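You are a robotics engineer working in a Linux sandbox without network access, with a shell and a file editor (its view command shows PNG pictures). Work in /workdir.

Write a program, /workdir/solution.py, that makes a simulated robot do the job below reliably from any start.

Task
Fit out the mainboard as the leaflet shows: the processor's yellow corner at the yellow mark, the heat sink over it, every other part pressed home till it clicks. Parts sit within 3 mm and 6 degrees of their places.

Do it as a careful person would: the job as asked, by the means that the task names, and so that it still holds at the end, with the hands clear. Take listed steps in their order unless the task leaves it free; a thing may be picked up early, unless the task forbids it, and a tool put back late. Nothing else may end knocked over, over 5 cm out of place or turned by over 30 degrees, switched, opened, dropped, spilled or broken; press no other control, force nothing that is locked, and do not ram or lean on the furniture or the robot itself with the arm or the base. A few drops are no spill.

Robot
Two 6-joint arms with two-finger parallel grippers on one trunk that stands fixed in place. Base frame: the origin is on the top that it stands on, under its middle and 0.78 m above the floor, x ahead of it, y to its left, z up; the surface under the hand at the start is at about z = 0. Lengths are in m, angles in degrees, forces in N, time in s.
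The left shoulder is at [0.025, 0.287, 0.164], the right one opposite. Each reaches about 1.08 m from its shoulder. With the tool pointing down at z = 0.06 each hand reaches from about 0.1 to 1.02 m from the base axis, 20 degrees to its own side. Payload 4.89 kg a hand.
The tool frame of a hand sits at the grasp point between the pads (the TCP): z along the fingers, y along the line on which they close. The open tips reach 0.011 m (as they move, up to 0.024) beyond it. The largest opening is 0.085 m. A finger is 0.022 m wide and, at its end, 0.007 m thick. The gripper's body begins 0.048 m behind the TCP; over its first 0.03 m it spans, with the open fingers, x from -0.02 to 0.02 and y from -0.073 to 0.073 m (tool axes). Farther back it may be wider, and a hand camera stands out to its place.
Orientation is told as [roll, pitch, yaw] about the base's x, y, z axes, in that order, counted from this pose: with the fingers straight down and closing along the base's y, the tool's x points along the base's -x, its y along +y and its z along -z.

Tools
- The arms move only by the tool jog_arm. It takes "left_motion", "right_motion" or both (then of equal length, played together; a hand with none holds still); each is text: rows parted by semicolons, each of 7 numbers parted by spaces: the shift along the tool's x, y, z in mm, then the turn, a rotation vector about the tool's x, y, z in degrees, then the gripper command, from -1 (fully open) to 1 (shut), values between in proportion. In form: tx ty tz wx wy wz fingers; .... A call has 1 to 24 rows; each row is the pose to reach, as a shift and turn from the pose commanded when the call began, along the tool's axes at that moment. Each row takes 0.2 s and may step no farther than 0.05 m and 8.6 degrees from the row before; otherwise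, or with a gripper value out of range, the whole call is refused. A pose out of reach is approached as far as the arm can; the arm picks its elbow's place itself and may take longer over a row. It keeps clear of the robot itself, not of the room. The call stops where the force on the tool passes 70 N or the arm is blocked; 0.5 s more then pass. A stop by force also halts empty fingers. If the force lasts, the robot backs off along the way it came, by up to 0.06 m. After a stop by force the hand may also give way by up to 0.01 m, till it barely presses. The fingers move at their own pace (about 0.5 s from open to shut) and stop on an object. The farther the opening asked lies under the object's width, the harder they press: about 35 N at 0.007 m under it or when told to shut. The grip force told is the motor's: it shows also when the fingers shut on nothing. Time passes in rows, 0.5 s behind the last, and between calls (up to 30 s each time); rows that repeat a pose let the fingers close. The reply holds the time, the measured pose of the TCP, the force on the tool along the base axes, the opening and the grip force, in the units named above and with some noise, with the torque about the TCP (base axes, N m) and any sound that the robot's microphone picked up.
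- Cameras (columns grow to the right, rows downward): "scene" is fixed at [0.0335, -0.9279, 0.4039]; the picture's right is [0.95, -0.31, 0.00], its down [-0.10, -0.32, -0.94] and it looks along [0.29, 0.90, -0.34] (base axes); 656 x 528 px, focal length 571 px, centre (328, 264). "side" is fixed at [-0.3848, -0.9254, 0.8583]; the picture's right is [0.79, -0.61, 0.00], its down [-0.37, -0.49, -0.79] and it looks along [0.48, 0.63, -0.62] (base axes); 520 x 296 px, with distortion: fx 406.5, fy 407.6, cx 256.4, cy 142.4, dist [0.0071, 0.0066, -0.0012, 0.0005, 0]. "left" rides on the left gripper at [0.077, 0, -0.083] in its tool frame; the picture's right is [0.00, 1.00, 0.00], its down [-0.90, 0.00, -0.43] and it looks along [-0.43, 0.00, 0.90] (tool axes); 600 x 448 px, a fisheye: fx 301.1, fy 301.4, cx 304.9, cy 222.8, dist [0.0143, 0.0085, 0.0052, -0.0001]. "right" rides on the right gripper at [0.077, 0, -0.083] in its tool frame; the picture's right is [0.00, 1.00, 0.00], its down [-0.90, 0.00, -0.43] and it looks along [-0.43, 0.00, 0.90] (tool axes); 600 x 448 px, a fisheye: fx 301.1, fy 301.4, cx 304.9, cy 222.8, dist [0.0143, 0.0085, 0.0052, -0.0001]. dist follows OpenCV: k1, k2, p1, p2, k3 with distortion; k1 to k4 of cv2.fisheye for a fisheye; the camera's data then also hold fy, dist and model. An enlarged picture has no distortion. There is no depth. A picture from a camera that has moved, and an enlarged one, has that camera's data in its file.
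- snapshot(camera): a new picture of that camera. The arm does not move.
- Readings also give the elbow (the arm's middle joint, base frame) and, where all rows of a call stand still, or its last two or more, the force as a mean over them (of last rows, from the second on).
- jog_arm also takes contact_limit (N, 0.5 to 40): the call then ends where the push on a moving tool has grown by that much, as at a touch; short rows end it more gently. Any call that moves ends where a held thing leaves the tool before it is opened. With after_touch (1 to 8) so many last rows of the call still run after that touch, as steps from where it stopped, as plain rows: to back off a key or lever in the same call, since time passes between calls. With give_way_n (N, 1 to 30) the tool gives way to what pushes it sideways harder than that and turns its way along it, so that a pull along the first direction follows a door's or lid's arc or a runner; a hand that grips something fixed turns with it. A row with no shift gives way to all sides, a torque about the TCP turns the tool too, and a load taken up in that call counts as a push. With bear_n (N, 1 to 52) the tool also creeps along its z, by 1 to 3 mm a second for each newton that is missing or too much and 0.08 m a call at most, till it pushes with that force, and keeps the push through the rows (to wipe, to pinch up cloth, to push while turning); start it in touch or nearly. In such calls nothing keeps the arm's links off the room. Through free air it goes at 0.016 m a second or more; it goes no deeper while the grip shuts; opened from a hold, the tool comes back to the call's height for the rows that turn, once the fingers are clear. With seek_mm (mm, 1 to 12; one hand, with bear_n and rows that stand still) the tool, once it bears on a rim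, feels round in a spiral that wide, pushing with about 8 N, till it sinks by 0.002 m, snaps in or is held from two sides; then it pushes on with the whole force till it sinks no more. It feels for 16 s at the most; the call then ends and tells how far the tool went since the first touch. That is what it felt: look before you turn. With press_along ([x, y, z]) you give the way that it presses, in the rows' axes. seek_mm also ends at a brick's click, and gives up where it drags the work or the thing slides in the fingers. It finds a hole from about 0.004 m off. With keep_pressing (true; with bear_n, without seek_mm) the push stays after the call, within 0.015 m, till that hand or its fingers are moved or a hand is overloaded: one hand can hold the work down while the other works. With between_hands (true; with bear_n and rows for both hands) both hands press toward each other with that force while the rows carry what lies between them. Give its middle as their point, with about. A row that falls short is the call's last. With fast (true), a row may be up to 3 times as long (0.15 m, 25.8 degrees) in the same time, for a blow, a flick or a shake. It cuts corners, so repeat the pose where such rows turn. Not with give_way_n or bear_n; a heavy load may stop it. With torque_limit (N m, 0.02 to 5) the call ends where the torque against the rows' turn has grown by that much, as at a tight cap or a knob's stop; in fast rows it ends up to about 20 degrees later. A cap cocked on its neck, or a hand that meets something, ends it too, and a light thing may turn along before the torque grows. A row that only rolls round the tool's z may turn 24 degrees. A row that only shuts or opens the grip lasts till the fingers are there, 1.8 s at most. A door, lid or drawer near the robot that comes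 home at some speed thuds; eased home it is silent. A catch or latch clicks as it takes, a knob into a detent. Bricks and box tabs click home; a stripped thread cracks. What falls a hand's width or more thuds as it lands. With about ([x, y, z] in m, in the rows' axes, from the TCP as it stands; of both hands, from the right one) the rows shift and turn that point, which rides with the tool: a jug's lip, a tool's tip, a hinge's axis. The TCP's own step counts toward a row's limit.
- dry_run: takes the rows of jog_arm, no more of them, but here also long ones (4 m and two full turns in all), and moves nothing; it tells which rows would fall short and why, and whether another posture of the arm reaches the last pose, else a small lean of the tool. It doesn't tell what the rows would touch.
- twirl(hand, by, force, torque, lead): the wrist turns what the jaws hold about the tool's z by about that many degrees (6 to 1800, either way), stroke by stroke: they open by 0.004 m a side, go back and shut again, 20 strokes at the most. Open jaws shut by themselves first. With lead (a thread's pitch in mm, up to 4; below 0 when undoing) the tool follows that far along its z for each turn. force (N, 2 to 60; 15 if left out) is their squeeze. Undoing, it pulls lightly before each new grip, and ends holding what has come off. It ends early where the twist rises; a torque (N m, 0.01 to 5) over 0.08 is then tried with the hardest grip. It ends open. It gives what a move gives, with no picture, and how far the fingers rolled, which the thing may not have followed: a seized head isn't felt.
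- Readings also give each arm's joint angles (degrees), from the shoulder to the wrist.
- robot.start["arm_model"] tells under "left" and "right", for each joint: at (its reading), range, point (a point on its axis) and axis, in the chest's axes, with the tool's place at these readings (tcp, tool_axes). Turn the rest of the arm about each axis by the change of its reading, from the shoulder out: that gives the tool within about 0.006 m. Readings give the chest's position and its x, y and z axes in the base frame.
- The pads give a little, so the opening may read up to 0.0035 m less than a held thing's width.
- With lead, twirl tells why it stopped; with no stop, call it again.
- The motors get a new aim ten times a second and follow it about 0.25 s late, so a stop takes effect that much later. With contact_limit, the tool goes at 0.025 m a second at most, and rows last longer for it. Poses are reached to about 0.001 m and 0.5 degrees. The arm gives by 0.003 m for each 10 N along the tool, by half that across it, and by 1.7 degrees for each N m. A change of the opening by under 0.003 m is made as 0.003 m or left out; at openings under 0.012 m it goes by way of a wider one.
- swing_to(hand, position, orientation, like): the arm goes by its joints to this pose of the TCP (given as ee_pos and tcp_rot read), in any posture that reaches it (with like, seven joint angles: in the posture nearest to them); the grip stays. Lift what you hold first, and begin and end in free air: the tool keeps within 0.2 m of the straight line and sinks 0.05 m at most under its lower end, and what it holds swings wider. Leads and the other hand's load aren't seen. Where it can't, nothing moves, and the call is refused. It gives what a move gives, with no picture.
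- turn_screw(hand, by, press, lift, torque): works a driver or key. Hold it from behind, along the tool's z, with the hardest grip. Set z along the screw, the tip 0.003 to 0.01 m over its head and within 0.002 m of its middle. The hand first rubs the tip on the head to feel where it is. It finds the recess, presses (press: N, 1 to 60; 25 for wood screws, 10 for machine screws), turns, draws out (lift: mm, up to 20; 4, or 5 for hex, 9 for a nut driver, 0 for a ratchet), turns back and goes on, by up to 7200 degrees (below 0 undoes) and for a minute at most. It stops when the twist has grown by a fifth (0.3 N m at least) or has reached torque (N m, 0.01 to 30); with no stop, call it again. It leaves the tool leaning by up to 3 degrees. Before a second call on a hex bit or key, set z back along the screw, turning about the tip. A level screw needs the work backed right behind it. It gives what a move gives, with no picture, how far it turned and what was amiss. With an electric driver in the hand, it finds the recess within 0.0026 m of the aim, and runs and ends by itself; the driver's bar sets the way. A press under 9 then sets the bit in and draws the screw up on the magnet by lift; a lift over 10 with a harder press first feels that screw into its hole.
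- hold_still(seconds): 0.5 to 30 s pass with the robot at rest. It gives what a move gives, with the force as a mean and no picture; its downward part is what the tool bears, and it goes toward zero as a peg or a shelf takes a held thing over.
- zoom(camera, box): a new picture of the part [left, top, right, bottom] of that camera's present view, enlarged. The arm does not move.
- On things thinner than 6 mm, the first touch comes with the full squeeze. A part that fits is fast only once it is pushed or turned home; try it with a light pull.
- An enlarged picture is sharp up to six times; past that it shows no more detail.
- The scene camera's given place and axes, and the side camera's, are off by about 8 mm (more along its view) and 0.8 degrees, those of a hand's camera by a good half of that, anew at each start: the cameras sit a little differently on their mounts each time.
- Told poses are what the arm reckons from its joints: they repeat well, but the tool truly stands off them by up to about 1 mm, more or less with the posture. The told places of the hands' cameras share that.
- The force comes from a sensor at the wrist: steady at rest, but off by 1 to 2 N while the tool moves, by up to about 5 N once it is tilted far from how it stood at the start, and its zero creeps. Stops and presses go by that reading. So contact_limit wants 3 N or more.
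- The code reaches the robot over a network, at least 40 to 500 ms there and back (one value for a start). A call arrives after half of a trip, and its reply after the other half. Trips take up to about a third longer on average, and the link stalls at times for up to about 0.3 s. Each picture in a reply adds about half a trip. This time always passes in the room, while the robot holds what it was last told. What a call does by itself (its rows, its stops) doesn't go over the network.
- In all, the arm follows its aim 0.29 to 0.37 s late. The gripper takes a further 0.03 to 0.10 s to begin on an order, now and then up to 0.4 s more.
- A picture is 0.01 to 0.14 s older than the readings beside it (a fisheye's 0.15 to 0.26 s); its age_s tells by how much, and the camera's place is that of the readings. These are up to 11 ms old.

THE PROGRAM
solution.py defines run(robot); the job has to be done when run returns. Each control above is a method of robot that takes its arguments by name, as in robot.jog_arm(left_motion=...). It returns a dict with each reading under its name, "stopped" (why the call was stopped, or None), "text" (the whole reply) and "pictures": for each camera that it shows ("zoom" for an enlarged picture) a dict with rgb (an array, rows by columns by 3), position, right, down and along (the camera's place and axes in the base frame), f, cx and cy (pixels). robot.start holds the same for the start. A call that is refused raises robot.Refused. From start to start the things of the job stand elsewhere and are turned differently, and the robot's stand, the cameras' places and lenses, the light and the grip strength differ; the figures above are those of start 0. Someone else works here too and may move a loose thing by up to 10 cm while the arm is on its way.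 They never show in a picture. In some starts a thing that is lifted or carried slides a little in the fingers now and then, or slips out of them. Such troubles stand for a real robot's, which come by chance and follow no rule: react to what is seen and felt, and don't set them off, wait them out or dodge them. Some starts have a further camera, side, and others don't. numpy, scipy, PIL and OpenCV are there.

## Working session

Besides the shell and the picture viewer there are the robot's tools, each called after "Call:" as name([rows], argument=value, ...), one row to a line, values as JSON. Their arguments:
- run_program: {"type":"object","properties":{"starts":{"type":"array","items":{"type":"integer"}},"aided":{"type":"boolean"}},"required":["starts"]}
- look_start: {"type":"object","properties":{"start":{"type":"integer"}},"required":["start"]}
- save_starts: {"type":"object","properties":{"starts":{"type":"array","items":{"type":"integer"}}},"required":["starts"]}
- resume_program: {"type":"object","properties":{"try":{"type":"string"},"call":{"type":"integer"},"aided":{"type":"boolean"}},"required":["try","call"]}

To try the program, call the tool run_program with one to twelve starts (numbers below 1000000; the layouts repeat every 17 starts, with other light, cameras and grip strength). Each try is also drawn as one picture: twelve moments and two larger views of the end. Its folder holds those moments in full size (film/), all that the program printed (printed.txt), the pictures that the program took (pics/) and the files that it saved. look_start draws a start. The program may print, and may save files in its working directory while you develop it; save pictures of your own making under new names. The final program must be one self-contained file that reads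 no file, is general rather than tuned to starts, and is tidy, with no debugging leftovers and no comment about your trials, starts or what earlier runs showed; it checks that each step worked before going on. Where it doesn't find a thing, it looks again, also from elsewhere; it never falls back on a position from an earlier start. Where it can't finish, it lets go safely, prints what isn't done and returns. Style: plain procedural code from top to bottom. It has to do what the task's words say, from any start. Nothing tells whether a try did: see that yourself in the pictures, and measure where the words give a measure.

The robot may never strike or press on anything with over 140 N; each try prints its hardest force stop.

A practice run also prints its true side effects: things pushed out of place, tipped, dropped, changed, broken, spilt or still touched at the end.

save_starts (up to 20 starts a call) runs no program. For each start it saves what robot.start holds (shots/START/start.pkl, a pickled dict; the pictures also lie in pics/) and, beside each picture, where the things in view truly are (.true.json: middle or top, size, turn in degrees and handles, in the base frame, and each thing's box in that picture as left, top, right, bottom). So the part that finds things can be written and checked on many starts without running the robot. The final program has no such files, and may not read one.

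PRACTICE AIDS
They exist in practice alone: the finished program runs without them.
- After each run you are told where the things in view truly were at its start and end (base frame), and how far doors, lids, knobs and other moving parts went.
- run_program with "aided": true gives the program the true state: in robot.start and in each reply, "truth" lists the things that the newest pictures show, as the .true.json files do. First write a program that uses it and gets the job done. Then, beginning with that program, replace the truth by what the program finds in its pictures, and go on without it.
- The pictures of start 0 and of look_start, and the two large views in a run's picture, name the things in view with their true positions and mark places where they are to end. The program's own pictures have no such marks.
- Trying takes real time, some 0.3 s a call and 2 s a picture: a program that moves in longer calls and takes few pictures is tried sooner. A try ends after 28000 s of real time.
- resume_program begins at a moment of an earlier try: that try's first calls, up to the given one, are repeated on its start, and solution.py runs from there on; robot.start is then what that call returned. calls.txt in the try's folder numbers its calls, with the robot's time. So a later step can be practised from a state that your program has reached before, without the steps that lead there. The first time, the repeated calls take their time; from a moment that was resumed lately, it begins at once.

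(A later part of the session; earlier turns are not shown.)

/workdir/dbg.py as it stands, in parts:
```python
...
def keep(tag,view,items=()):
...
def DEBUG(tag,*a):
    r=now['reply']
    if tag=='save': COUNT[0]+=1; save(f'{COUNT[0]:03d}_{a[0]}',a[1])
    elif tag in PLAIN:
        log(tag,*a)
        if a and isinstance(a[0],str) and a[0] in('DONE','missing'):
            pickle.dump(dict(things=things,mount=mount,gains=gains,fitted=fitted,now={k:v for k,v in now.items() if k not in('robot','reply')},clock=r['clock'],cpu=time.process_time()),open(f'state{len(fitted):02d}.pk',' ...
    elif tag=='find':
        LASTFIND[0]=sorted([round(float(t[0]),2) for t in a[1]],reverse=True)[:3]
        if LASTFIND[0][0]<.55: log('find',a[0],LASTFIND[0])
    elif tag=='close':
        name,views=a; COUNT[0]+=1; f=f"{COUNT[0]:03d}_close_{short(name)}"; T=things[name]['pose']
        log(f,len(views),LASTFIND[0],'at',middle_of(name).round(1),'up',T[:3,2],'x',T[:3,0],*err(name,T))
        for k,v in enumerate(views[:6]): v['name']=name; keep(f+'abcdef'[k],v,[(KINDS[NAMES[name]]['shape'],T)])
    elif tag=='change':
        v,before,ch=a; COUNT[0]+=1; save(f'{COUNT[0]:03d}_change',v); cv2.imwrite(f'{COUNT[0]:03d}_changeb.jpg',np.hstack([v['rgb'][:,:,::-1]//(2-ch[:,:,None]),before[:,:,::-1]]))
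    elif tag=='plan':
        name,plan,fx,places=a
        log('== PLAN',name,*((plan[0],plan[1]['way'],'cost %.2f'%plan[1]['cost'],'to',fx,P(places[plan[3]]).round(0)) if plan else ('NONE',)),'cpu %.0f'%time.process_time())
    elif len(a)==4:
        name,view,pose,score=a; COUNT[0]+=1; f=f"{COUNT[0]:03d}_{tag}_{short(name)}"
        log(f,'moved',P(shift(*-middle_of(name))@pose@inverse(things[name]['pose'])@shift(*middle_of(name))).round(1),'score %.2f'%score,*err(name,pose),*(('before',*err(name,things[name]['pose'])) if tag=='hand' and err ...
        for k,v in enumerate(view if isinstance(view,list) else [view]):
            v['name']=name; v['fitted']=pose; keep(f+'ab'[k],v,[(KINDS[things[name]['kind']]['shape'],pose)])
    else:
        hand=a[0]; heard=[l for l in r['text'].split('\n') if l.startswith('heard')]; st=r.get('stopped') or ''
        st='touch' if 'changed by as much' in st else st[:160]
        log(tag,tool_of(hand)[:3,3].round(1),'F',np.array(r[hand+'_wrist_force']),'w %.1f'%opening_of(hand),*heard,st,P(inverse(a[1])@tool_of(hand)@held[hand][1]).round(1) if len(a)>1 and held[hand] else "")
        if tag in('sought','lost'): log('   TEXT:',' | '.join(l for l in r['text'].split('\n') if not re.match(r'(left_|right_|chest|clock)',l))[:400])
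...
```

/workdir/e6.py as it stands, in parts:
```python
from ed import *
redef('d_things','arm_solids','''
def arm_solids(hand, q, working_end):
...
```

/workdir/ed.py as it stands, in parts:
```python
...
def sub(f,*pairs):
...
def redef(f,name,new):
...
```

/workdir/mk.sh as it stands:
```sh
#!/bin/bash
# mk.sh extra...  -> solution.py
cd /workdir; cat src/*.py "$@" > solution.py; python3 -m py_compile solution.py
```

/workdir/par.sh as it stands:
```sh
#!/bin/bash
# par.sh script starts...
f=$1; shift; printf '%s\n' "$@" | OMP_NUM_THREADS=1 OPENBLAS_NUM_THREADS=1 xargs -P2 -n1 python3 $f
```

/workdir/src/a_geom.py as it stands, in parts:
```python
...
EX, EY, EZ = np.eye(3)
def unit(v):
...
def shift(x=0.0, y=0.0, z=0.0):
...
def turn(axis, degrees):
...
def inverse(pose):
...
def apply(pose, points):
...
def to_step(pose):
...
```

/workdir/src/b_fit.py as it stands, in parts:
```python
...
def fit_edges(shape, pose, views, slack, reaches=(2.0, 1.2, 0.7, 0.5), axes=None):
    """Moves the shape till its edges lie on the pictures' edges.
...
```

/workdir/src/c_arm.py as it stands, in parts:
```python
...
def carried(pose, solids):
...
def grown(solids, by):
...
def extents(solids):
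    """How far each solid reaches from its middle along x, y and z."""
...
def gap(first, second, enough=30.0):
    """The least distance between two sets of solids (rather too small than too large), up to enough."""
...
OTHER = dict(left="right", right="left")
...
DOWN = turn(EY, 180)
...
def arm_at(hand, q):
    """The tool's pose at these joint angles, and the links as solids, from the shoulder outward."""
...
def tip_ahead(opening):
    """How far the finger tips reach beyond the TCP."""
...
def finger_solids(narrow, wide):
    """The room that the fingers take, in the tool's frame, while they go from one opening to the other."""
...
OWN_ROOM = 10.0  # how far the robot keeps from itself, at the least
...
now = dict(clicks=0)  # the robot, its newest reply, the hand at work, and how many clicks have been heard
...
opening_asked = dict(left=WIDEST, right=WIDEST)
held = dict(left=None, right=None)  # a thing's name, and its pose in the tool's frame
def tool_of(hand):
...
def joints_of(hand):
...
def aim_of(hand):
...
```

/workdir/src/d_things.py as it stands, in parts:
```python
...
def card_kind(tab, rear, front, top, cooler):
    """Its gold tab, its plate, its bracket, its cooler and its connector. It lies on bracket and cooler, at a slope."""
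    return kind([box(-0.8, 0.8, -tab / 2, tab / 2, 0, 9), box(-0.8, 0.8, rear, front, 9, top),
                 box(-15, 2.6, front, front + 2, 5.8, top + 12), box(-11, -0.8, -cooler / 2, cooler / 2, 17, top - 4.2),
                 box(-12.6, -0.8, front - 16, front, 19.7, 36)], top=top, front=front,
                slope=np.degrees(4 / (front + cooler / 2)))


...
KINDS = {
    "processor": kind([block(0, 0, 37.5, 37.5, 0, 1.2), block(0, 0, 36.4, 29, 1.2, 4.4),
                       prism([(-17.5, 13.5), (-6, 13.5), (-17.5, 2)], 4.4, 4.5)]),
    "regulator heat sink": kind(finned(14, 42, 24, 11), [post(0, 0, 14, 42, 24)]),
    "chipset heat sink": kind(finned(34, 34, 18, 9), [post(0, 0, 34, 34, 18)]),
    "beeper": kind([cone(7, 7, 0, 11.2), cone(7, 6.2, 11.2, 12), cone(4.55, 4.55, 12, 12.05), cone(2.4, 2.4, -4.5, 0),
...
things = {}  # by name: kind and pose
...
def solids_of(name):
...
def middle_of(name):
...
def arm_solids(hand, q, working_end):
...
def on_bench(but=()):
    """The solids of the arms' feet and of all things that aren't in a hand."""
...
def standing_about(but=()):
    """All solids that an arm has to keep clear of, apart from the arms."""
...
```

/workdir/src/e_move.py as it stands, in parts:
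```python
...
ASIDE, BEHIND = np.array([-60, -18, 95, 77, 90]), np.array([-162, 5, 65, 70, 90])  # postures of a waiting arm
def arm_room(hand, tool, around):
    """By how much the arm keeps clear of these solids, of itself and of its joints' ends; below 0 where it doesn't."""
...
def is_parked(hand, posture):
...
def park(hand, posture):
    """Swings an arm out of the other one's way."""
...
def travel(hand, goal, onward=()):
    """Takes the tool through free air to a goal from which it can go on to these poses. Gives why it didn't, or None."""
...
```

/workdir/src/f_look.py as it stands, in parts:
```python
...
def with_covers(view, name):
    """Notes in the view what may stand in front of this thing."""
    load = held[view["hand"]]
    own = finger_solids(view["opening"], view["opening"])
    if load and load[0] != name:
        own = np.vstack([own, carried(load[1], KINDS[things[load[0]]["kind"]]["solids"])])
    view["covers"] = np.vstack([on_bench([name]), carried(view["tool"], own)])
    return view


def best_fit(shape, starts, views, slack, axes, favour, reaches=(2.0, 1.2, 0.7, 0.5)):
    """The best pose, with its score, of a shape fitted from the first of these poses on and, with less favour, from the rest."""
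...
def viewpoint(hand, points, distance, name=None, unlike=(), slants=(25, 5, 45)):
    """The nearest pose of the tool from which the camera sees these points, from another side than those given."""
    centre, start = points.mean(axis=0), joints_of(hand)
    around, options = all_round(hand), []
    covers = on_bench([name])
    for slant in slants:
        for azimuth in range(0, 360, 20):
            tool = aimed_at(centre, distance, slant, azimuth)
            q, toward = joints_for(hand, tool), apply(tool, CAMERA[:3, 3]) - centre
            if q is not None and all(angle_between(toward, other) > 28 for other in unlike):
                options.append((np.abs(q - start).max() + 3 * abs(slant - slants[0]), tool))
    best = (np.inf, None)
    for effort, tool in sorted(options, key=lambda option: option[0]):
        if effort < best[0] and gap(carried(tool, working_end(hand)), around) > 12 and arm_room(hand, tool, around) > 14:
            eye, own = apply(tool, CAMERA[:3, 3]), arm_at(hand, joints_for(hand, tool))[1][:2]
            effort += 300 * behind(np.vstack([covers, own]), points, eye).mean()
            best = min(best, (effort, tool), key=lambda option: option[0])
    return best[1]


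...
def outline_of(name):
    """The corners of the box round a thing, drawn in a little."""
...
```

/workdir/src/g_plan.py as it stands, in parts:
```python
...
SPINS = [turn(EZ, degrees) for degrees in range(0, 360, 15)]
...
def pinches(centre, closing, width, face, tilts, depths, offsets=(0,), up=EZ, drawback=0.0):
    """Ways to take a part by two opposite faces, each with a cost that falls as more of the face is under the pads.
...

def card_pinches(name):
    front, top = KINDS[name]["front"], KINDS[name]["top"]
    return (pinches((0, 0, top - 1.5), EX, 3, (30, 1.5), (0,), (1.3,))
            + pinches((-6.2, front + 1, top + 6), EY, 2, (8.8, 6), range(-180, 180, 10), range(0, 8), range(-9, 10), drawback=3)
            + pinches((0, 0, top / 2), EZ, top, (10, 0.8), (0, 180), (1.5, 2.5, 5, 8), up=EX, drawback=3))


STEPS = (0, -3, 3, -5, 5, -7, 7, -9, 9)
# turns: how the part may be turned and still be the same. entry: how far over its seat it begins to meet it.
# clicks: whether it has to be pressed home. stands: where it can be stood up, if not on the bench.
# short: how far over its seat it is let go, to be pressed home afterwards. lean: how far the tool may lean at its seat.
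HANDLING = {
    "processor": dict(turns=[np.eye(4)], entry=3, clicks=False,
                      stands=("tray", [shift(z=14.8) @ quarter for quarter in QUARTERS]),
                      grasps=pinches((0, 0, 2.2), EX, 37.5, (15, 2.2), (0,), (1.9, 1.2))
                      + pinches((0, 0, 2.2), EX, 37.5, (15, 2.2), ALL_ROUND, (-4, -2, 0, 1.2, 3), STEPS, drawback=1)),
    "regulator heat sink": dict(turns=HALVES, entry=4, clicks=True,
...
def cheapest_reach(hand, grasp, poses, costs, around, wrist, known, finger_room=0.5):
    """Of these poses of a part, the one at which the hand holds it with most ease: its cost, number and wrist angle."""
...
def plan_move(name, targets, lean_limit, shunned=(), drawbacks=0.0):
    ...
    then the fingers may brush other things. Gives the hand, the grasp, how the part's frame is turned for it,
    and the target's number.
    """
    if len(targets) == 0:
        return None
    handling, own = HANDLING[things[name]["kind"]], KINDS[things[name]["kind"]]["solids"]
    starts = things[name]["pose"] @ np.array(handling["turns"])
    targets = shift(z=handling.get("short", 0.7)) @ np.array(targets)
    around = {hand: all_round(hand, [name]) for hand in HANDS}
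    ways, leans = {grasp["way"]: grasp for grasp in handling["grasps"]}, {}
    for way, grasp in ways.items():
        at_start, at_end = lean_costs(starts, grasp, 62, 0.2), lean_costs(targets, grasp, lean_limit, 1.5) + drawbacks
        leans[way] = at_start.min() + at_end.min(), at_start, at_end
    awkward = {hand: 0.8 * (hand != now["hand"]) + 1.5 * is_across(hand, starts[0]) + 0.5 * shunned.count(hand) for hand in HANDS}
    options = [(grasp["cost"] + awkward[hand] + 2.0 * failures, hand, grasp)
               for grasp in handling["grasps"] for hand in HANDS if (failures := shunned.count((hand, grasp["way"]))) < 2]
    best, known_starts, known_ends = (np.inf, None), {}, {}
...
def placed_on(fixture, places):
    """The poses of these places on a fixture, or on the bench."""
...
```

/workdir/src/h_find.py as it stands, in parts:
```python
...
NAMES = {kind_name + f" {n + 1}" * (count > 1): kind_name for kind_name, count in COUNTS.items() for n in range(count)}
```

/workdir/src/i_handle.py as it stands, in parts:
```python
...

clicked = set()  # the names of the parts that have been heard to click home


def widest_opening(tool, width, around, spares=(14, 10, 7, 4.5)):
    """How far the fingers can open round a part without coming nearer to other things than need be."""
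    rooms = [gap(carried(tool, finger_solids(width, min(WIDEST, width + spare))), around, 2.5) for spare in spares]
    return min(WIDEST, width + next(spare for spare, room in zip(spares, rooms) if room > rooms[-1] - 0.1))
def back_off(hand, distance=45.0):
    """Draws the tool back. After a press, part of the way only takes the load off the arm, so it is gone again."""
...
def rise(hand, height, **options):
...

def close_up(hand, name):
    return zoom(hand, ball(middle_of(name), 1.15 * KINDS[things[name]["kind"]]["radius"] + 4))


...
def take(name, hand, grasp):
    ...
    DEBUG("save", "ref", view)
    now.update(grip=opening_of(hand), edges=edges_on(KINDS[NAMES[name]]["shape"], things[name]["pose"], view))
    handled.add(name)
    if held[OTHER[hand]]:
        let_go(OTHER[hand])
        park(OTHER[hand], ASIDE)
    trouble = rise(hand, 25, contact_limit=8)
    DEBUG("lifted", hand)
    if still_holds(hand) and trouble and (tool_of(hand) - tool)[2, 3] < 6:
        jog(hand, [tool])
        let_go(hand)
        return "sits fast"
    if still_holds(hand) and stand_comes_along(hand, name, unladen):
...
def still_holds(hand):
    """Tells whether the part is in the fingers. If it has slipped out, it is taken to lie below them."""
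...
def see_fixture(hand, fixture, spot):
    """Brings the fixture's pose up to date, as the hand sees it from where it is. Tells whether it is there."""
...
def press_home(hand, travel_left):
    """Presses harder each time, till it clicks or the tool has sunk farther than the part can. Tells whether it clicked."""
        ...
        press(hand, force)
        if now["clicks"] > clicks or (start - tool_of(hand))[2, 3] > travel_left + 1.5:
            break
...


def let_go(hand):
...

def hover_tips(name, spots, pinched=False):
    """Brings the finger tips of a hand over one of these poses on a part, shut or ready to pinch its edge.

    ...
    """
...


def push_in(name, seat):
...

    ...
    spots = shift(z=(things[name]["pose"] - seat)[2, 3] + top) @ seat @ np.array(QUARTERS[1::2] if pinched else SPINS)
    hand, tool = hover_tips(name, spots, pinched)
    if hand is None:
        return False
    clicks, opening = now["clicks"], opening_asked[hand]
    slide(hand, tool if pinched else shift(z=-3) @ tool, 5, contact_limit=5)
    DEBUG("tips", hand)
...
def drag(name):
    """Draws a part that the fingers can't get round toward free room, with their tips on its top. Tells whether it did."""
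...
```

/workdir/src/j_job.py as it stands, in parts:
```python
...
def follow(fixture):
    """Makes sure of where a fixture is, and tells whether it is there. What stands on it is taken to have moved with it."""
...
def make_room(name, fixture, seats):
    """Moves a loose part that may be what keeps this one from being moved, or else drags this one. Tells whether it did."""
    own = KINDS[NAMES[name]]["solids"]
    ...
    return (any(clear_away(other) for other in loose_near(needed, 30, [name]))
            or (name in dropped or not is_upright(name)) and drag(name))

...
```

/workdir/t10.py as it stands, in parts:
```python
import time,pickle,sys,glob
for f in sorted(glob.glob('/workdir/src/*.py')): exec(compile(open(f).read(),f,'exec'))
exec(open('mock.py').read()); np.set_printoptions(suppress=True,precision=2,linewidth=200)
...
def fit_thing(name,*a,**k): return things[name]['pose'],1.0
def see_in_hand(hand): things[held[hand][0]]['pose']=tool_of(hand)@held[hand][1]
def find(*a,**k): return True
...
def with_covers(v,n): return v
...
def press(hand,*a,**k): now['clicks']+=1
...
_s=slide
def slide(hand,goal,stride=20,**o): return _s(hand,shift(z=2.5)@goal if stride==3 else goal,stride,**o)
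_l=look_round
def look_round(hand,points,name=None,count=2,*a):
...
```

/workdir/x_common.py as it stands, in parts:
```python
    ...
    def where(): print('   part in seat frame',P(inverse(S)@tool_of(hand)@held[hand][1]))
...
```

```bash
cd /workdir; cat > /tmp/e1.py <<'EOF'
import sys; sys.path.insert(0,'/workdir')
from ed import *
redef('e_move','all_round','''
def other_arm(hand):
    """The other arm as solids: as it stands if it holds something, else as far out of this hand's way as it gets."""
    if held[OTHER[hand]]:
        return arm_solids(OTHER[hand], joints_of(OTHER[hand]), finger_solids(now["grip"], now["grip"]))
    return arm_at(OTHER[hand], [*BEHIND, 0])[1]


def all_round(hand, but=()):
    """All that this hand has to keep clear of."""
    return np.vstack([standing_about(but), grown(other_arm(hand), OWN_ROOM)])
''')
sub('f_look','''view["covers"] = np.vstack([on_bench([name]), carried(view["tool"], own)])''',
 '''view["covers"] = np.vstack([on_bench([name]), carried(view["tool"], own), other_arm(view["hand"])])''',
 '''    covers = on_bench([name])
''','''    covers = np.vstack([on_bench([name]), other_arm(hand)])
''')
redef('i_handle','see_in_hand','''
def see_in_hand(hand, from_aside=False):
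    """Brings what is known of the held part's place in the fingers up to date, for it may have slid.

    The edges that it showed when it was gripped tell how far, or else its shape as the other hand sees it from aside.
    """
    name, tool = held[hand][0], tool_of(hand)
    shape, pads = KINDS[NAMES[name]]["shape"], tool @ shift(z=15)
    before = things[name]["pose"] = tool @ held[hand][1]
    views = look_round(OTHER[hand], outline_of(name), name) if from_aside else []
    views = [with_covers(view, name) for view in [close_up(hand, name), *views]]
    if from_aside:
        park(OTHER[hand], ASIDE)
        now["hand"] = hand
    starts = [shift(z=-down) @ pads @ shift(aside) @ turn(EY, swing) @ inverse(pads) @ before for down, aside, swing in SLIDES]
    slid, _ = best_fit(shape if views[1:] else now["edges"], starts, views, (1, 0.2, 1.2, 0.7, 3, 0.7), pads, 0.8)
    pose, score = fit_edges(shape, slid, views, (0.5, 0.15, 0.7, 0.5, 2, 0.5), axes=pads)
    DEBUG("note", "slid", to_step(inverse(pads) @ slid @ inverse(before) @ pads).round(1), _, len(now["edges"]["points"]))
    DEBUG("hand", name, views, pose, score)
    things[name]["pose"] = pose
    held[hand] = name, inverse(tool) @ pose
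''')
sub('i_handle','''clicked = set()  # the names of the parts that have been heard to click home
''','''clicked = set()  # the names of the parts that have been heard to click home
SLIDES = ([(down, 0, swing) for down in (0, 3, 6, 9, 12, 15) for swing in (0, 7, -7, 15, -15)]
          + [(down, aside, swing) for down in (0, 3, 6) for aside in (2.5, -2.5) for swing in (0, 7, -7)]
          + [(down, 0, swing) for down in (0, 3) for swing in (23, -23, 31, -31)])  # how a part may slide in the fingers
TIPS = dict(pose=DOWN @ shift(z=-tip_ahead(0)), width=0, way=None)  # the shut finger tips on a spot, as a grasp
''')
redef('i_handle','put','''
def hover(hand, fixture, place, followed=False):
    """Brings the held part over its place on a fixture or on the bench, and looks at both. Gives what went wrong, or None."""
    name = held[hand][0]
    above = shift(z=HANDLING[NAMES[name]]["entry"] + 16)
    trouble = travel(hand, above @ placed_on(fixture, place)[0] @ inverse(held[hand][1]))
    if not still_holds(hand) or trouble:
        return trouble or "slipped out"
    if fixture and not (see_fixture(hand, fixture, placed_on(fixture, place)[0, :3, 3]) or fixture == "board" or followed):
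        return hover(hand, fixture, place, True) if follow(fixture) and still_holds(hand) else "its place is gone"
    see_in_hand(hand, bool(fixture) and "card" in name)
    tool = placed_on(fixture, place)[0] @ inverse(held[hand][1])
    lowest, around = shift(z=HANDLING[NAMES[name]].get("short", 0.7)) @ tool, standing_about()
    if gap(carried(lowest, finger_solids(now["grip"], now["grip"])), around) < -1.5 or arm_room(hand, lowest, around) < -4:
        return "has slid in the fingers"
    return travel(hand, above @ tool) if np.abs(to_step(inverse(above @ tool) @ tool_of(hand))).max() > 5 else None


def put(hand, fixture, place, home=False):
    """Sets the held part down at its place on a fixture or on the bench; with home, presses it till it clicks.

    Gives what went wrong, or None.
    """
    trouble = hover(hand, fixture, place)
    if not still_holds(hand) or trouble:
        return trouble or "slipped out"
    name, seat, clicks = held[hand][0], placed_on(fixture, place)[0], now["clicks"]
    handling, tool = HANDLING[NAMES[name]], seat @ inverse(held[hand][1])
    short, entered = handling.get("short", 1.0), max(handling["entry"] - 1, handling.get("short", 1.0))
    trouble = slide(hand, shift(z=handling["entry"] + 4) @ tool, 6, contact_limit=7)
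    if trouble:
        rise(hand, 10)
        return trouble
    slide(hand, shift(z=-4 if fixture else -8) @ tool, 3, contact_limit=5)
    if not still_holds(hand):
        return "slipped out"
    DEBUG("touch", hand, seat)
    if fixture and height_over(hand, tool) > short:
        press(hand, 9)
        DEBUG("light", hand, seat)
        if height_over(hand, tool) > entered:
            press(hand, 10, seek_mm=3)
            DEBUG("sought", hand, seat)
    if fixture and now["clicks"] == clicks and not -2.6 < height_over(hand, tool) < entered:
        rise(hand, 20)
        return "doesn't go in"
    if home and now["clicks"] == clicks and "short" not in handling:
        press_home(hand, height_over(hand, tool))
        DEBUG("pressed", hand, seat)
    let_go(hand)
    if home and now["clicks"] > clicks:
        clicked.add(name)
    return None
''')
sub('i_handle','''def close_up(hand, name):''','''def height_over(hand, pose):
    return (tool_of(hand) - pose)[2, 3]


def close_up(hand, name):''',
'''trouble and (tool_of(hand) - tool)[2, 3] < 6:''','''trouble and height_over(hand, tool) < 6:''',
'''or (start - tool_of(hand))[2, 3] > travel_left + 1.5:''','''or -height_over(hand, start) > travel_left + 1.5:''')
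redef('i_handle','hover_tips','''
def hover_tips(name, spots, costs, pinched=False):
    """Brings the finger tips of a hand over one of these poses at a part, shut or ready to pinch its edge.

    Gives the hand and the number of the spot, or None and None.
    """
    for hand in (now["hand"], OTHER[now["hand"]]):
        number = cheapest_reach(hand, TIPS, shift(z=1) @ spots, costs, all_round(hand, [name]), joints_of(hand)[5], {})[1]
        if number is not None:
            tool = spots[number] @ TIPS["pose"]
            opening_asked[hand] = widest_opening(tool, 3, standing_about([name]), (22, 14, 8)) if pinched else 0
            if travel(hand, shift(z=20) @ tool) is None:
                return hand, number
    return None, None
''')
sub('i_handle','''    hand, tool = hover_tips(name, spots, pinched)
    if hand is None:
        return False
    clicks, opening = now["clicks"], opening_asked[hand]
''','''    hand, number = hover_tips(name, spots, np.zeros(len(spots)), pinched)
    if hand is None:
        return False
    tool, clicks, opening = spots[number] @ TIPS["pose"], now["clicks"], opening_asked[hand]
''')
redef('i_handle','drag','''
def nudge(name):
    """Pushes a part that the fingers can't get round toward free room, with their tips. Tells whether it did."""
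    middle, around = middle_of(name), standing_about([name])
    corners = apply(things[name]["pose"], KINDS[NAMES[name]]["shape"]["corners"]) - middle
    low, top = corners[:, 2].min(), corners[:, 2].max()
    walls = around[around[:, 2] + extents(around)[:, 2] > middle[2] + low + 2]
    pushes = []
    for spin in SPINS:
        steps = [shift(*length * spin[:3, 0]) for length in range(0, 51, 5)]
        rooms = np.array([gap(carried(step, solids_of(name)), walls, 22) for step in steps])
        for height in (low + 1.6, 0, top - 1.6):
            spot = shift(*middle) @ spin @ shift((corners @ spin[:3, 0]).min() - 13, 0, height)
            fingers = carried(spot @ TIPS["pose"], finger_solids(0, 0))
            blocked = [room < min(rooms[0], 1) - 0.7 or gap(carried(step, fingers), around, 1) < 0.3
                       for step, room in zip(steps, rooms)]
            gains = np.where(np.cumsum(blocked) > 0, -99, rooms - rooms[0] - 0.1 * np.arange(len(steps)))
            if gains.max() > 1:
                pushes.append((0.1 * abs(height) - gains.max(), spot, steps[np.argmax(gains)]))
    if not pushes:
        return False
    costs, spots, steps = (np.array(column) for column in zip(*pushes))
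    hand, number = hover_tips(name, spots, costs)
    if hand is None:
        return False
    tool = spots[number] @ TIPS["pose"]
    DEBUG("note", "nudge", to_step(spots[number]), steps[number][:3, 3], costs[number])
    if slide(hand, tool, 6, contact_limit=4) is None:
        slide(hand, steps[number] @ tool, 5, contact_limit=5)
        things[name]["pose"] = shift(*(tool_of(hand) - tool)[:2, 3]) @ things[name]["pose"]
        DEBUG("nudged", hand)
        slide(hand, shift(*-2 * unit(steps[number][:3, 3])) @ aim_of(hand))
    back_off(hand)
    return True
''')
sub('j_job','and drag(name))','and nudge(name))','or else drags this one','or else nudges this one')
redef('g_plan','card_pinches','''
def card_pinches(name):
    """By its top edge, by its bracket, by its plate on either side of its cooler, and across its height."""
    front, top = KINDS[name]["front"], KINDS[name]["top"]
    return (pinches((0, 0, top - 1.5), EX, 3, (30, 1.5), (0,), (1.3,))
            + pinches((-6.2, front + 1, top + 6), EY, 2, (8.8, 6), range(-180, 180, 10), range(0, 8), range(-9, 10), drawback=3)
            + [grasp for y in KINDS[name]["bare"] for grasp in
               pinches((0, y, top - 6), EX, 1.6, (11, 6), (0, -20, 20, -40, 40), (0, 5), (0, -4, 4), drawback=5)]
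            + pinches((0, 0, top / 2), EZ, top, (10, 0.8), (0, 180), (1.5, 2.5, 5, 8), up=EX, drawback=3))
''')
sub('d_things','''top=top, front=front,
''','''top=top, front=front, bare=(rear + 10, cooler / 2 + 13),
''')
sub('dbg.py',"keep(f+'ab'[k]","keep(f+'abc'[k]")
sub('t10.py',"def see_in_hand(hand): things[held[hand][0]]['pose']=tool_of(hand)@held[hand][1]",'''def see_in_hand(hand,aside=False):
    n=held[hand][0]; things[n]['pose']=tool_of(hand)@held[hand][1]
    if aside: t=now['robot'].r['clock']; look_round(OTHER[hand],outline_of(n),n); park(OTHER[hand],ASIDE); now['hand']=hand; OUT.append('aside card %.0f %s'%(now['robot'].r['clock']-t,is_parked(OTHER[hand],ASIDE)))''',
"shift(z=2.5)@goal if stride==3","shift(z=4)@goal if stride==3")
EOF
python3 /tmp/e1.py; grep -n "def pinches" -A3 src/g_plan.py | head -3; time ./par.sh t10.py 1 3 4 5
```

```text
9:def pinches(centre, closing, width, face, tilts, depths, offsets=(0,), up=EZ, drawback=0.0):
10-    """Ways to take a part by two opposite faces, each with a cost that falls as more of the face is under the pads.
11-
All parts are fitted.
3 calls 378 pics 171 clock 873 cpu 45 regulator1>None(l-60) beeper>None(r-135) beeper>tray(l30) pin1>tray(r-60) pin2>tray(r-60) pin3>tray(r-60) pin4>tray(r-60) yellowcard>boar(r70) aside card 18 True bluecard>boar(l70) aside card 14 True
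All parts are fitted.
1 calls 442 pics 195 clock 989 cpu 64 regulator1>None(r-60) regulator2>None(r-105) regulator2>None(r60) beeper>tray(r-30) pin1>tray(r-60) pin2>None(r-90) pin2>tray(l60) pin3>None(r-90) pin3>tray(l60) pin4>tray(r60) yellowcard>None(l70) yellowcard>None(l80) yellowcard>None(l90) yellowcard>boar(l30) aside card 14 True bluecard>boar(r70) aside card 18 True
All parts are fitted.
4 calls 380 pics 175 clock 852 cpu 62 regulator2>None(l-60) beeper>tray(r-45) pin1>tray(r-60) pin2>None(r-90) pin2>tray(r-60) pin3>tray(r60) pin4>None(r-135) pin4>tray(l-60) yellowcard>boar(l30) aside card 13 True bluecard>boar(l60) aside card 15 True
All parts are fitted.
5 calls 438 pics 195 clock 971 cpu 62 regulator1>None(r-45) chipset>None(r-150) chipset>None(r60) beeper>tray(r-30) pin1>tray(r-60) pin2>tray(l-60) pin3>None(r-90) pin3>tray(r-60) pin4>tray(r-60) yellowcard>None(l90) yellowcard>None(l90) yellowcard>None(l90) yellowcard>None(l90) yellowcard>boar(l30) aside card 12 True bluecard>boar(l60) aside card 14 True
real	2m8.307s
user	3m55.690s
sys	0m0.280s
```

```bash
cd /workdir; python3 - <<'EOF'
from ed import *
sub('t10.py',"shift(z=4)@goal if stride==3","shift(z=(aim_of(hand)-goal)[2,3]-4-HANDLING[NAMES[held[hand][0]]]['entry'])@goal if stride==3")
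EOF
./par.sh t10.py 1 5; ./mk.sh dbg.py; python3 -c "import solution"
```

```text
All parts are fitted.
5 calls 403 pics 183 clock 902 cpu 54 regulator1>None(r-45) chipset>None(r-150) chipset>None(r60) beeper>tray(r-30) pin1>tray(r-60) pin2>tray(l-60) pin3>None(r-90) pin3>tray(r-60) pin4>tray(r-60) yellowcard>None(l90) yellowcard>boar(l70) aside card 12 True bluecard>boar(l60) aside card 14 True
All parts are fitted.
1 calls 423 pics 187 clock 954 cpu 59 regulator1>None(r-60) regulator2>None(r-105) regulator2>None(r60) beeper>tray(r-30) pin1>tray(r-60) pin2>None(r-90) pin2>tray(l60) pin3>None(r-90) pin3>tray(l60) pin4>tray(r60) yellowcard>None(l70) yellowcard>boar(r70) aside card 14 True bluecard>boar(r70) aside card 18 True
```

Call:
run_program(starts=[16,24,26,29], aided=true)

```text
start 16: the program ran to its end; ended at 1312 s after 826 calls; force stops 0; side effects: none; picture: runs/025_start16/film.png
truly, at the start (base frame, m): processor middle [0.28, -0.222, 0.017], turned -90.0 degrees; round heat sink middle [0.563, -0.315, 0.018], turned 81.0 degrees; chipset heat sink middle [0.296, -0.365, 0.017], turned -172.0 degrees; regulator heat sink middle [0.356, -0.317, 0.015], turned 50.0 degrees; regulator heat sink middle [0.392, -0.41, 0.011], turned 59.0 degrees; coin cell middle [0.28, -0.28, 0.017], turned -90.0 degrees; beeper middle [0.191, -0.359, 0.007], turned 68.0 degrees; red memory stick middle [0.295, 0.281, 0.026], turned -96.0 degrees; red memory stick middle [0.292, 0.254, 0.026], turned -96.0 degrees; red memory stick middle [0.289, 0.227, 0.026], turned -96.0 degrees; red memory stick middle [0.286, 0.2, 0.026], turned -96.0 degrees; push pin middle [0.404, -0.368, 0.015], turned 56.0 degrees; push pin middle [0.127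, -0.174, 0.007], turned 107.0 degrees; push pin middle [0.322, -0.155, 0.007], turned 75.0 degrees; push pin middle [0.393, -0.478, 0.007], turned 62.0 degrees; processor fan middle [0.655, -0.423, 0.008], turned 169.0 degrees
truly, at the end (base frame, m): processor middle [0.395, 0.0, 0.019], turned -90.0 degrees; round heat sink middle [0.563, -0.315, 0.018], turned 81.0 degrees; chipset heat sink middle [0.28, -0.08, 0.023], turned -90.0 degrees; regulator heat sink middle [0.46, -0.026, 0.026], turned 90.0 degrees; regulator heat sink middle [0.46, 0.026, 0.026], turned -90.0 degrees; coin cell middle [0.266, -0.026, 0.019], turned -91.0 degrees; beeper middle [0.304, -0.046, 0.022], turned 166.0 degrees; red memory stick middle [0.39, -0.065, 0.032], turned -90.0 degrees; red memory stick middle [0.289, 0.247, 0.018], turned -95.0 degrees; red memory stick middle [0.39, -0.087, 0.032], turned -90.0 degrees; red memory stick middle [0.39, 0.066, 0.032], turned -90.0 degrees; push pin middle [0.379, -0.218, 0.025], turned -78.0 degrees; push pin middle [0.127, -0.174, 0.007], turned 107.0 degrees; push pin middle [0.322, -0.155, 0.007], turned 75.0 degrees; push pin middle [0.393, -0.478, 0.007], turned 62.0 degrees; processor fan middle [0.655, -0.423, 0.008], turned 169.0 degrees
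Not done: memory stick, round heat sink, push pin, push pin, push pin, push pin, fan, yellow card, blue card

start 24: the program ran to its end; ended at 1533 s after 1104 calls; force stops 0; side effects: none; picture: runs/025_start24/film.png
truly, at the start (base frame, m): processor middle [0.261, -0.225, 0.017], turned -92.0 degrees; round heat sink middle [0.479, -0.264, 0.018], turned -97.0 degrees; chipset heat sink middle [0.284, -0.338, 0.017], turned -149.0 degrees; regulator heat sink middle [0.311, -0.255, 0.02], turned -92.0 degrees; regulator heat sink middle [0.392, -0.327, 0.012], turned -82.0 degrees; coin cell middle [0.259, -0.283, 0.017], turned -92.0 degrees; beeper middle [0.475, -0.4, 0.007], turned -85.0 degrees; red memory stick middle [0.328, 0.293, 0.026], turned -98.0 degrees; red memory stick middle [0.324, 0.266, 0.026], turned -98.0 degrees; red memory stick middle [0.32, 0.239, 0.026], turned -98.0 degrees; red memory stick middle [0.316, 0.213, 0.026], turned -98.0 degrees; push pin middle [0.261, -0.402, 0.009], turned -93.0 degrees; push pin middle [0.439, -0.176, 0.007], turned 2.0 degrees; push pin middle [0.217, -0.436, 0.007], turned -62.0 degrees; push pin middle [0.162, -0.077, 0.007], turned -57.0 degrees; processor fan middle [0.603, -0.313, 0.008], turned 117.0 degrees
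truly, at the end (base frame, m): processor middle [0.396, 0.0, 0.019], turned -90.0 degrees; round heat sink middle [0.396, 0.001, 0.039], turned -90.0 degrees; chipset heat sink middle [0.28, -0.08, 0.023], turned -90.0 degrees; regulator heat sink middle [0.46, 0.026, 0.026], turned -90.0 degrees; regulator heat sink middle [0.46, -0.026, 0.026], turned -90.0 degrees; coin cell middle [0.266, -0.026, 0.019], turned -81.0 degrees; beeper middle [0.304, -0.046, 0.022], turned 13.0 degrees; red memory stick middle [0.39, 0.066, 0.032], turned -90.0 degrees; red memory stick middle [0.39, 0.088, 0.032], turned -90.0 degrees; red memory stick middle [0.39, -0.088, 0.032], turned -90.0 degrees; red memory stick middle [0.39, -0.065, 0.032], turned -90.0 degrees; push pin middle [0.355, -0.04, 0.032], turned 113.0 degrees; push pin middle [0.435, 0.04, 0.032], turned -73.0 degrees; push pin middle [0.435, -0.04, 0.032], turned -42.0 degrees; push pin middle [0.355, 0.04, 0.032], turned -33.0 degrees; processor fan middle [0.396, 0.001, 0.059], turned 180.0 degrees
All parts are fitted.

start 26: the program ran to its end; ended at 2877 s after 1553 calls; force stops 5, the hardest at 85 N; side effects: none; picture: runs/025_start26/film.png
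truly, at the start (base frame, m): processor middle [0.28, -0.243, 0.017], turned -87.0 degrees; round heat sink middle [0.485, -0.233, 0.018], turned -1.0 degrees; chipset heat sink middle [0.297, -0.359, 0.017], turned 173.0 degrees; regulator heat sink middle [0.376, -0.148, 0.013], turned 177.0 degrees; regulator heat sink middle [0.38, -0.255, 0.02], turned 0.0 degrees; coin cell middle [0.284, -0.301, 0.017], turned -87.0 degrees; beeper middle [0.471, -0.347, 0.007], turned 146.0 degrees; red memory stick middle [0.231, 0.252, 0.026], turned -83.0 degrees; red memory stick middle [0.234, 0.226, 0.026], turned -83.0 degrees; red memory stick middle [0.237, 0.199, 0.026], turned -83.0 degrees; red memory stick middle [0.241, 0.172, 0.026], turned -83.0 degrees; push pin middle [0.577, -0.406, 0.007], turned 132.0 degrees; push pin middle [0.189, -0.116, 0.007], turned -61.0 degrees; push pin middle [0.254, -0.203, 0.01], turned 94.0 degrees; push pin middle [0.123, -0.259, 0.007], turned 146.0 degrees; processor fan middle [0.699, -0.243, 0.008], turned 107.0 degrees
truly, at the end (base frame, m): processor middle [0.395, 0.0, 0.019], turned -90.0 degrees; round heat sink middle [0.395, 0.0, 0.039], turned 90.0 degrees; chipset heat sink middle [0.28, -0.08, 0.023], turned -90.0 degrees; regulator heat sink middle [0.46, -0.026, 0.026], turned 90.0 degrees; regulator heat sink middle [0.46, 0.026, 0.026], turned 90.0 degrees; coin cell middle [0.266, -0.026, 0.019], turned -76.0 degrees; beeper middle [0.304, -0.046, 0.022], turned 104.0 degrees; red memory stick middle [0.39, -0.066, 0.032], turned -90.0 degrees; red memory stick middle [0.39, 0.088, 0.032], turned -90.0 degrees; red memory stick middle [0.39, 0.066, 0.032], turned -90.0 degrees; red memory stick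 middle [0.39, -0.088, 0.032], turned -90.0 degrees; push pin middle [0.435, 0.04, 0.033], turned 94.0 degrees; push pin middle [0.435, -0.04, 0.032], turned 6.0 degrees; push pin middle [0.355, -0.04, 0.032], turned 178.0 degrees; push pin middle [0.355, 0.04, 0.032], turned -9.0 degrees; processor fan middle [0.395, 0.0, 0.059], turned 180.0 degrees
Not done: blue card

start 29: the program ran to its end; ended at 1434 s after 1046 calls; force stops 0; side effects: none; picture: runs/025_start29/film.png
truly, at the start (base frame, m): processor middle [0.23, -0.222, 0.017], turned -90.0 degrees; round heat sink middle [0.434, -0.216, 0.018], turned 90.0 degrees; chipset heat sink middle [0.389, -0.464, 0.009], turned -78.0 degrees; regulator heat sink middle [0.292, -0.203, 0.015], turned -120.0 degrees; regulator heat sink middle [0.374, -0.3, 0.011], turned 152.0 degrees; coin cell middle [0.23, -0.28, 0.017], turned -90.0 degrees; beeper middle [0.316, -0.304, 0.015], turned -106.0 degrees; red memory stick middle [0.184, 0.302, 0.026], turned -88.0 degrees; red memory stick middle [0.185, 0.275, 0.026], turned -88.0 degrees; red memory stick middle [0.186, 0.248, 0.026], turned -88.0 degrees; red memory stick middle [0.186, 0.221, 0.026], turned -88.0 degrees; push pin middle [0.379, -0.357, 0.007], turned -85.0 degrees; push pin middle [0.111, 0.005, 0.007], turned -171.0 degrees; push pin middle [0.158, -0.14, 0.007], turned -76.0 degrees; push pin middle [0.322, -0.243, 0.015], turned -60.0 degrees; processor fan middle [0.545, -0.336, 0.008], turned -140.0 degrees
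truly, at the end (base frame, m): processor middle [0.345, 0.0, 0.019], turned -90.0 degrees; round heat sink middle [0.345, 0.0, 0.039], turned 90.0 degrees; chipset heat sink middle [0.23, -0.08, 0.023], turned -90.0 degrees; regulator heat sink middle [0.41, -0.026, 0.026], turned -90.0 degrees; regulator heat sink middle [0.41, 0.026, 0.026], turned 90.0 degrees; coin cell middle [0.216, -0.026, 0.019], turned -65.0 degrees; beeper middle [0.254, -0.046, 0.022], turned 119.0 degrees; red memory stick middle [0.34, 0.066, 0.032], turned -90.0 degrees; red memory stick middle [0.34, -0.088, 0.032], turned -90.0 degrees; red memory stick middle [0.34, -0.065, 0.032], turned -90.0 degrees; red memory stick middle [0.34, 0.088, 0.032], turned -90.0 degrees; push pin middle [0.305, -0.04, 0.032], turned -14.0 degrees; push pin middle [0.385, -0.04, 0.032], turned 148.0 degrees; push pin middle [0.305, 0.04, 0.032], turned -27.0 degrees; push pin middle [0.385, 0.04, 0.032], turned 13.0 degrees; processor fan middle [0.345, 0.0, 0.059], turned -90.0 degrees
All parts are fitted.
```

```bash
cd /workdir; cat sumlog.py; cat cl.sh; grep -n "PLAN memory" runs/025_start16/log.txt | head; awk '/DONE memory/{c++} c>=3' runs/025_start16/log.txt | cut -c1-220 | head -70
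```

```text
import sys,glob,re
run=sys.argv[1]
for d in sorted(glob.glob(f'runs/{run}_start*'),key=lambda d:int(d.split('start')[1])):
    L=open(d+'/log.txt').read().split('\n')[:-1]; done=sum('DONE' in l for l in L)
    print('##',d[5:],'done',done,L[-1][:8],open(d+'/printed.txt').read().strip().split('\n')[-1][:90] if glob.glob(d+'/printed.txt') else '')
    out=[]
    for i,l in enumerate(L):
        m=re.search(r'_hand_\S+ moved \[(.*?)\]',l)
        big=m and max(abs(float(x)) for x in m.group(1).split())>2
        low=re.search(r'_(pre|hand|seat|seated)_.*score 0\.[0-3]',l)
        if re.search(r'TROUBLE|!!|searching|no move|put failed|setting down|sought|blocked|missing \[.+\]|NONE|INDUCED',l) and 'sank and' not in l and not re.search(r'fell short .. .* ..$',l) or big or low or ' tips ' in l and 'coincell' not in ''.join(L[i-8:i]):
            out.append('    '+re.sub(r'\s+',' ',l.replace('the commanded pose is now the measured one','').replace('note ',''))[:130])
    n=int(sys.argv[2]) if len(sys.argv)>2 else 10
    print('\n'.join(out[:n])+(f'\n    ... {len(out)-n} more' if len(out)>n else ''),end='\n' if out else '')
#!/bin/bash
# compact log
sed -E 's/the commanded pose is now the measured one//; s/ +/ /g; s/\[ /[/g; s/ \]/]/g' "$@" | cut -c1-${W:-170}
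193:[829] == PLAN memory stick 1 left (1, 0, 0) cost 0.89 to board [ -5. -66.  14.   0.   0.   0.] cpu 208
213:[872] == PLAN memory stick 2 left (1, 0, 0) cost 0.89 to board [ -5. -88.  14.   0.   0.   0.] cpu 211
250:[1014] == PLAN memory stick 3 left (1, 0, 0) cost 0.89 to board [ -5. -88.  14.   0.   0.   0.] cpu 223
273:[1072] == PLAN memory stick 4 left (1, 0, 0) cost 0.89 to board [-5. 66. 14.  0.  0.  0.] cpu 227
[1108] note DONE memory stick
[1115] 118_close_stick2 2 [1.41, 1.01, 1.01] at [289.5 267.1  16.3] up [0.1  0.99 0.08] x [ 1.   -0.1  -0.01] TRUE- [-0.5 -0.1  0.7] tilt 86
[1115] note HAND OVER right (2, 180, 0) [330.   0. 130. -45.   0.   0.] 4
[1136] 119_pre_stick2 moved [ 0.  -0.4  0.   0.   0.2  0.2] score 0.53 TRUE- [-0.5  0.3  0.7] tilt 86
[1140] down [238.6 270.8  38.4] F [0.7 0.5 0.1] w 49.6  
[1142] !! jog right stopped in row 1 (right hand): the held thing left the tool; the commanded pose is now the measured one [] [239. 271.  45.] []
[1142] shut [239.1 270.8  44.8] F [0.7 1.5 2. ] w 23.5 stopped in row 1 (right hand): the held thing left the tool; the commanded pose is now the measured one 
[1166] 120_close_stick2 2 [1.26, 1.22, 1.22] at [290.  255.   18.6] up [ 0.05  1.   -0.  ] x [ 1.   -0.05 -0.  ] TRUE- [-1.  -0.  -0.6] tilt 90
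[1174] 121_close_rack 2 [0.84, 0.84, 0.84] at [290.3 238.5   8. ] up [-0. -0.  1.] x [-1.    0.09 -0.  ]
[1182] 122_close_stick2 2 [1.23, 1.23, 1.21] at [290.1 254.9  18.6] up [ 0.05  1.   -0.  ] x [ 1.   -0.05  0.  ] TRUE- [-1.1  0.1 -0.6] tilt 90
[1190] 123_close_stick2 2 [1.19, 1.19, 1.09] at [289.9 254.9  18.6] up [ 0.05  1.   -0.  ] x [ 1.   -0.05  0.  ] TRUE- [-0.9  0.1 -0.6] tilt 90
[1190] note HAND OVER left (2, 180, 0) [330.     0.   130.    -0.   -68.88 166.3 ] 4
[1201] 124_pre_stick2 moved [ 0.3  0.   0.1 -0.   0.1  0.1] score 0.55 TRUE- [-1.2  0.  -0.7] tilt 90
[1205] down [342.2 252.5  40.7] F [ 0.   0.  -0.2] w 49.1  
[1207] !! jog left stopped in row 1 (left hand): the held thing left the tool; the commanded pose is now the measured one [] [342. 252.  42.] []
[1207] shut [342.3 251.6  42.1] F [ 0.3 -1.   1.2] w 23.5 stopped in row 1 (left hand): the held thing left the tool; the commanded pose is now the measured one 
[1215] 125_close_stick2 2 [1.07, 1.07, 1.07] at [289.8 246.5  17.8] up [0.08 0.96 0.27] x [ 1.   -0.08 -0.02] TRUE- [-0.8  0.5  0.2] tilt 70
[1224] 126_close_rack 2 [0.84, 0.84, 0.84] at [290.4 238.1   8. ] up [0. 0. 1.] x [-1.    0.09  0.  ]
[1230] 127_close_stick2 2 [1.14, 1.14, 1.14] at [289.8 246.8  18.6] up [0.08 0.96 0.26] x [ 1.   -0.08 -0.03] TRUE- [-0.8  0.2 -0.6] tilt 70
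[1230] note no move memory stick 2
[1240] 128_close_bluecard 2 [1.0, 1.0, 1.0] at [512.2 114.3   9.8] up [ 0.99  0.08 -0.12] x [0.12 0.06 0.99]
[1240] == PLAN blue card NONE cpu 259
[1250] 129_close_stick2 2 [1.2, 1.17, 1.13] at [308.8 245.1  17.3] up [0.08 0.95 0.29] x [-1.    0.09 -0.01] TRUE- [-19.8   1.9   0.7] tilt 70
[1257] 130_close_rack 2 [0.91, 0.91, 0.91] at [290.3 238.1   8. ] up [-0.  0.  1.] x [-1.    0.09 -0.  ]
[1264] 131_close_stick2 2 [1.19, 1.19, 1.18] at [289.  247.   16.7] up [0.08 0.95 0.29] x [ 1.   -0.09  0.  ] TRUE- [-0.  -0.   1.3] tilt 70
[1264] note no move memory stick 2
[1273] 132_close_bluecard 2 [0.98, 0.98, 0.98] at [512.1 114.4   9.8] up [ 0.99  0.08 -0.12] x [0.12 0.06 0.99]
[1273] == PLAN blue card NONE cpu 267
[1281] 133_close_stick2 2 [1.16, 1.16, 1.15] at [308.9 245.1  17. ] up [0.08 0.95 0.29] x [-1.    0.09 -0.01] TRUE- [-19.9   1.9   1. ] tilt 70
[1289] 134_close_rack 2 [0.91, 0.91, 0.91] at [290.  238.1   8. ] up [-0.  0.  1.] x [ 1.   -0.09  0.  ]
[1296] 135_close_stick2 2 [1.07, 1.0, 1.0] at [289.4 246.4  16.4] up [0.07 0.96 0.27] x [ 1.   -0.07 -0.01] TRUE- [-0.4  0.6  1.6] tilt 70
[1296] note no move memory stick 2
[1305] 136_close_bluecard 2 [0.95, 0.95, 0.95] at [512.2 114.1   9.8] up [ 0.99  0.08 -0.12] x [0.12 0.06 0.99]
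[1305] == PLAN blue card NONE cpu 277
```

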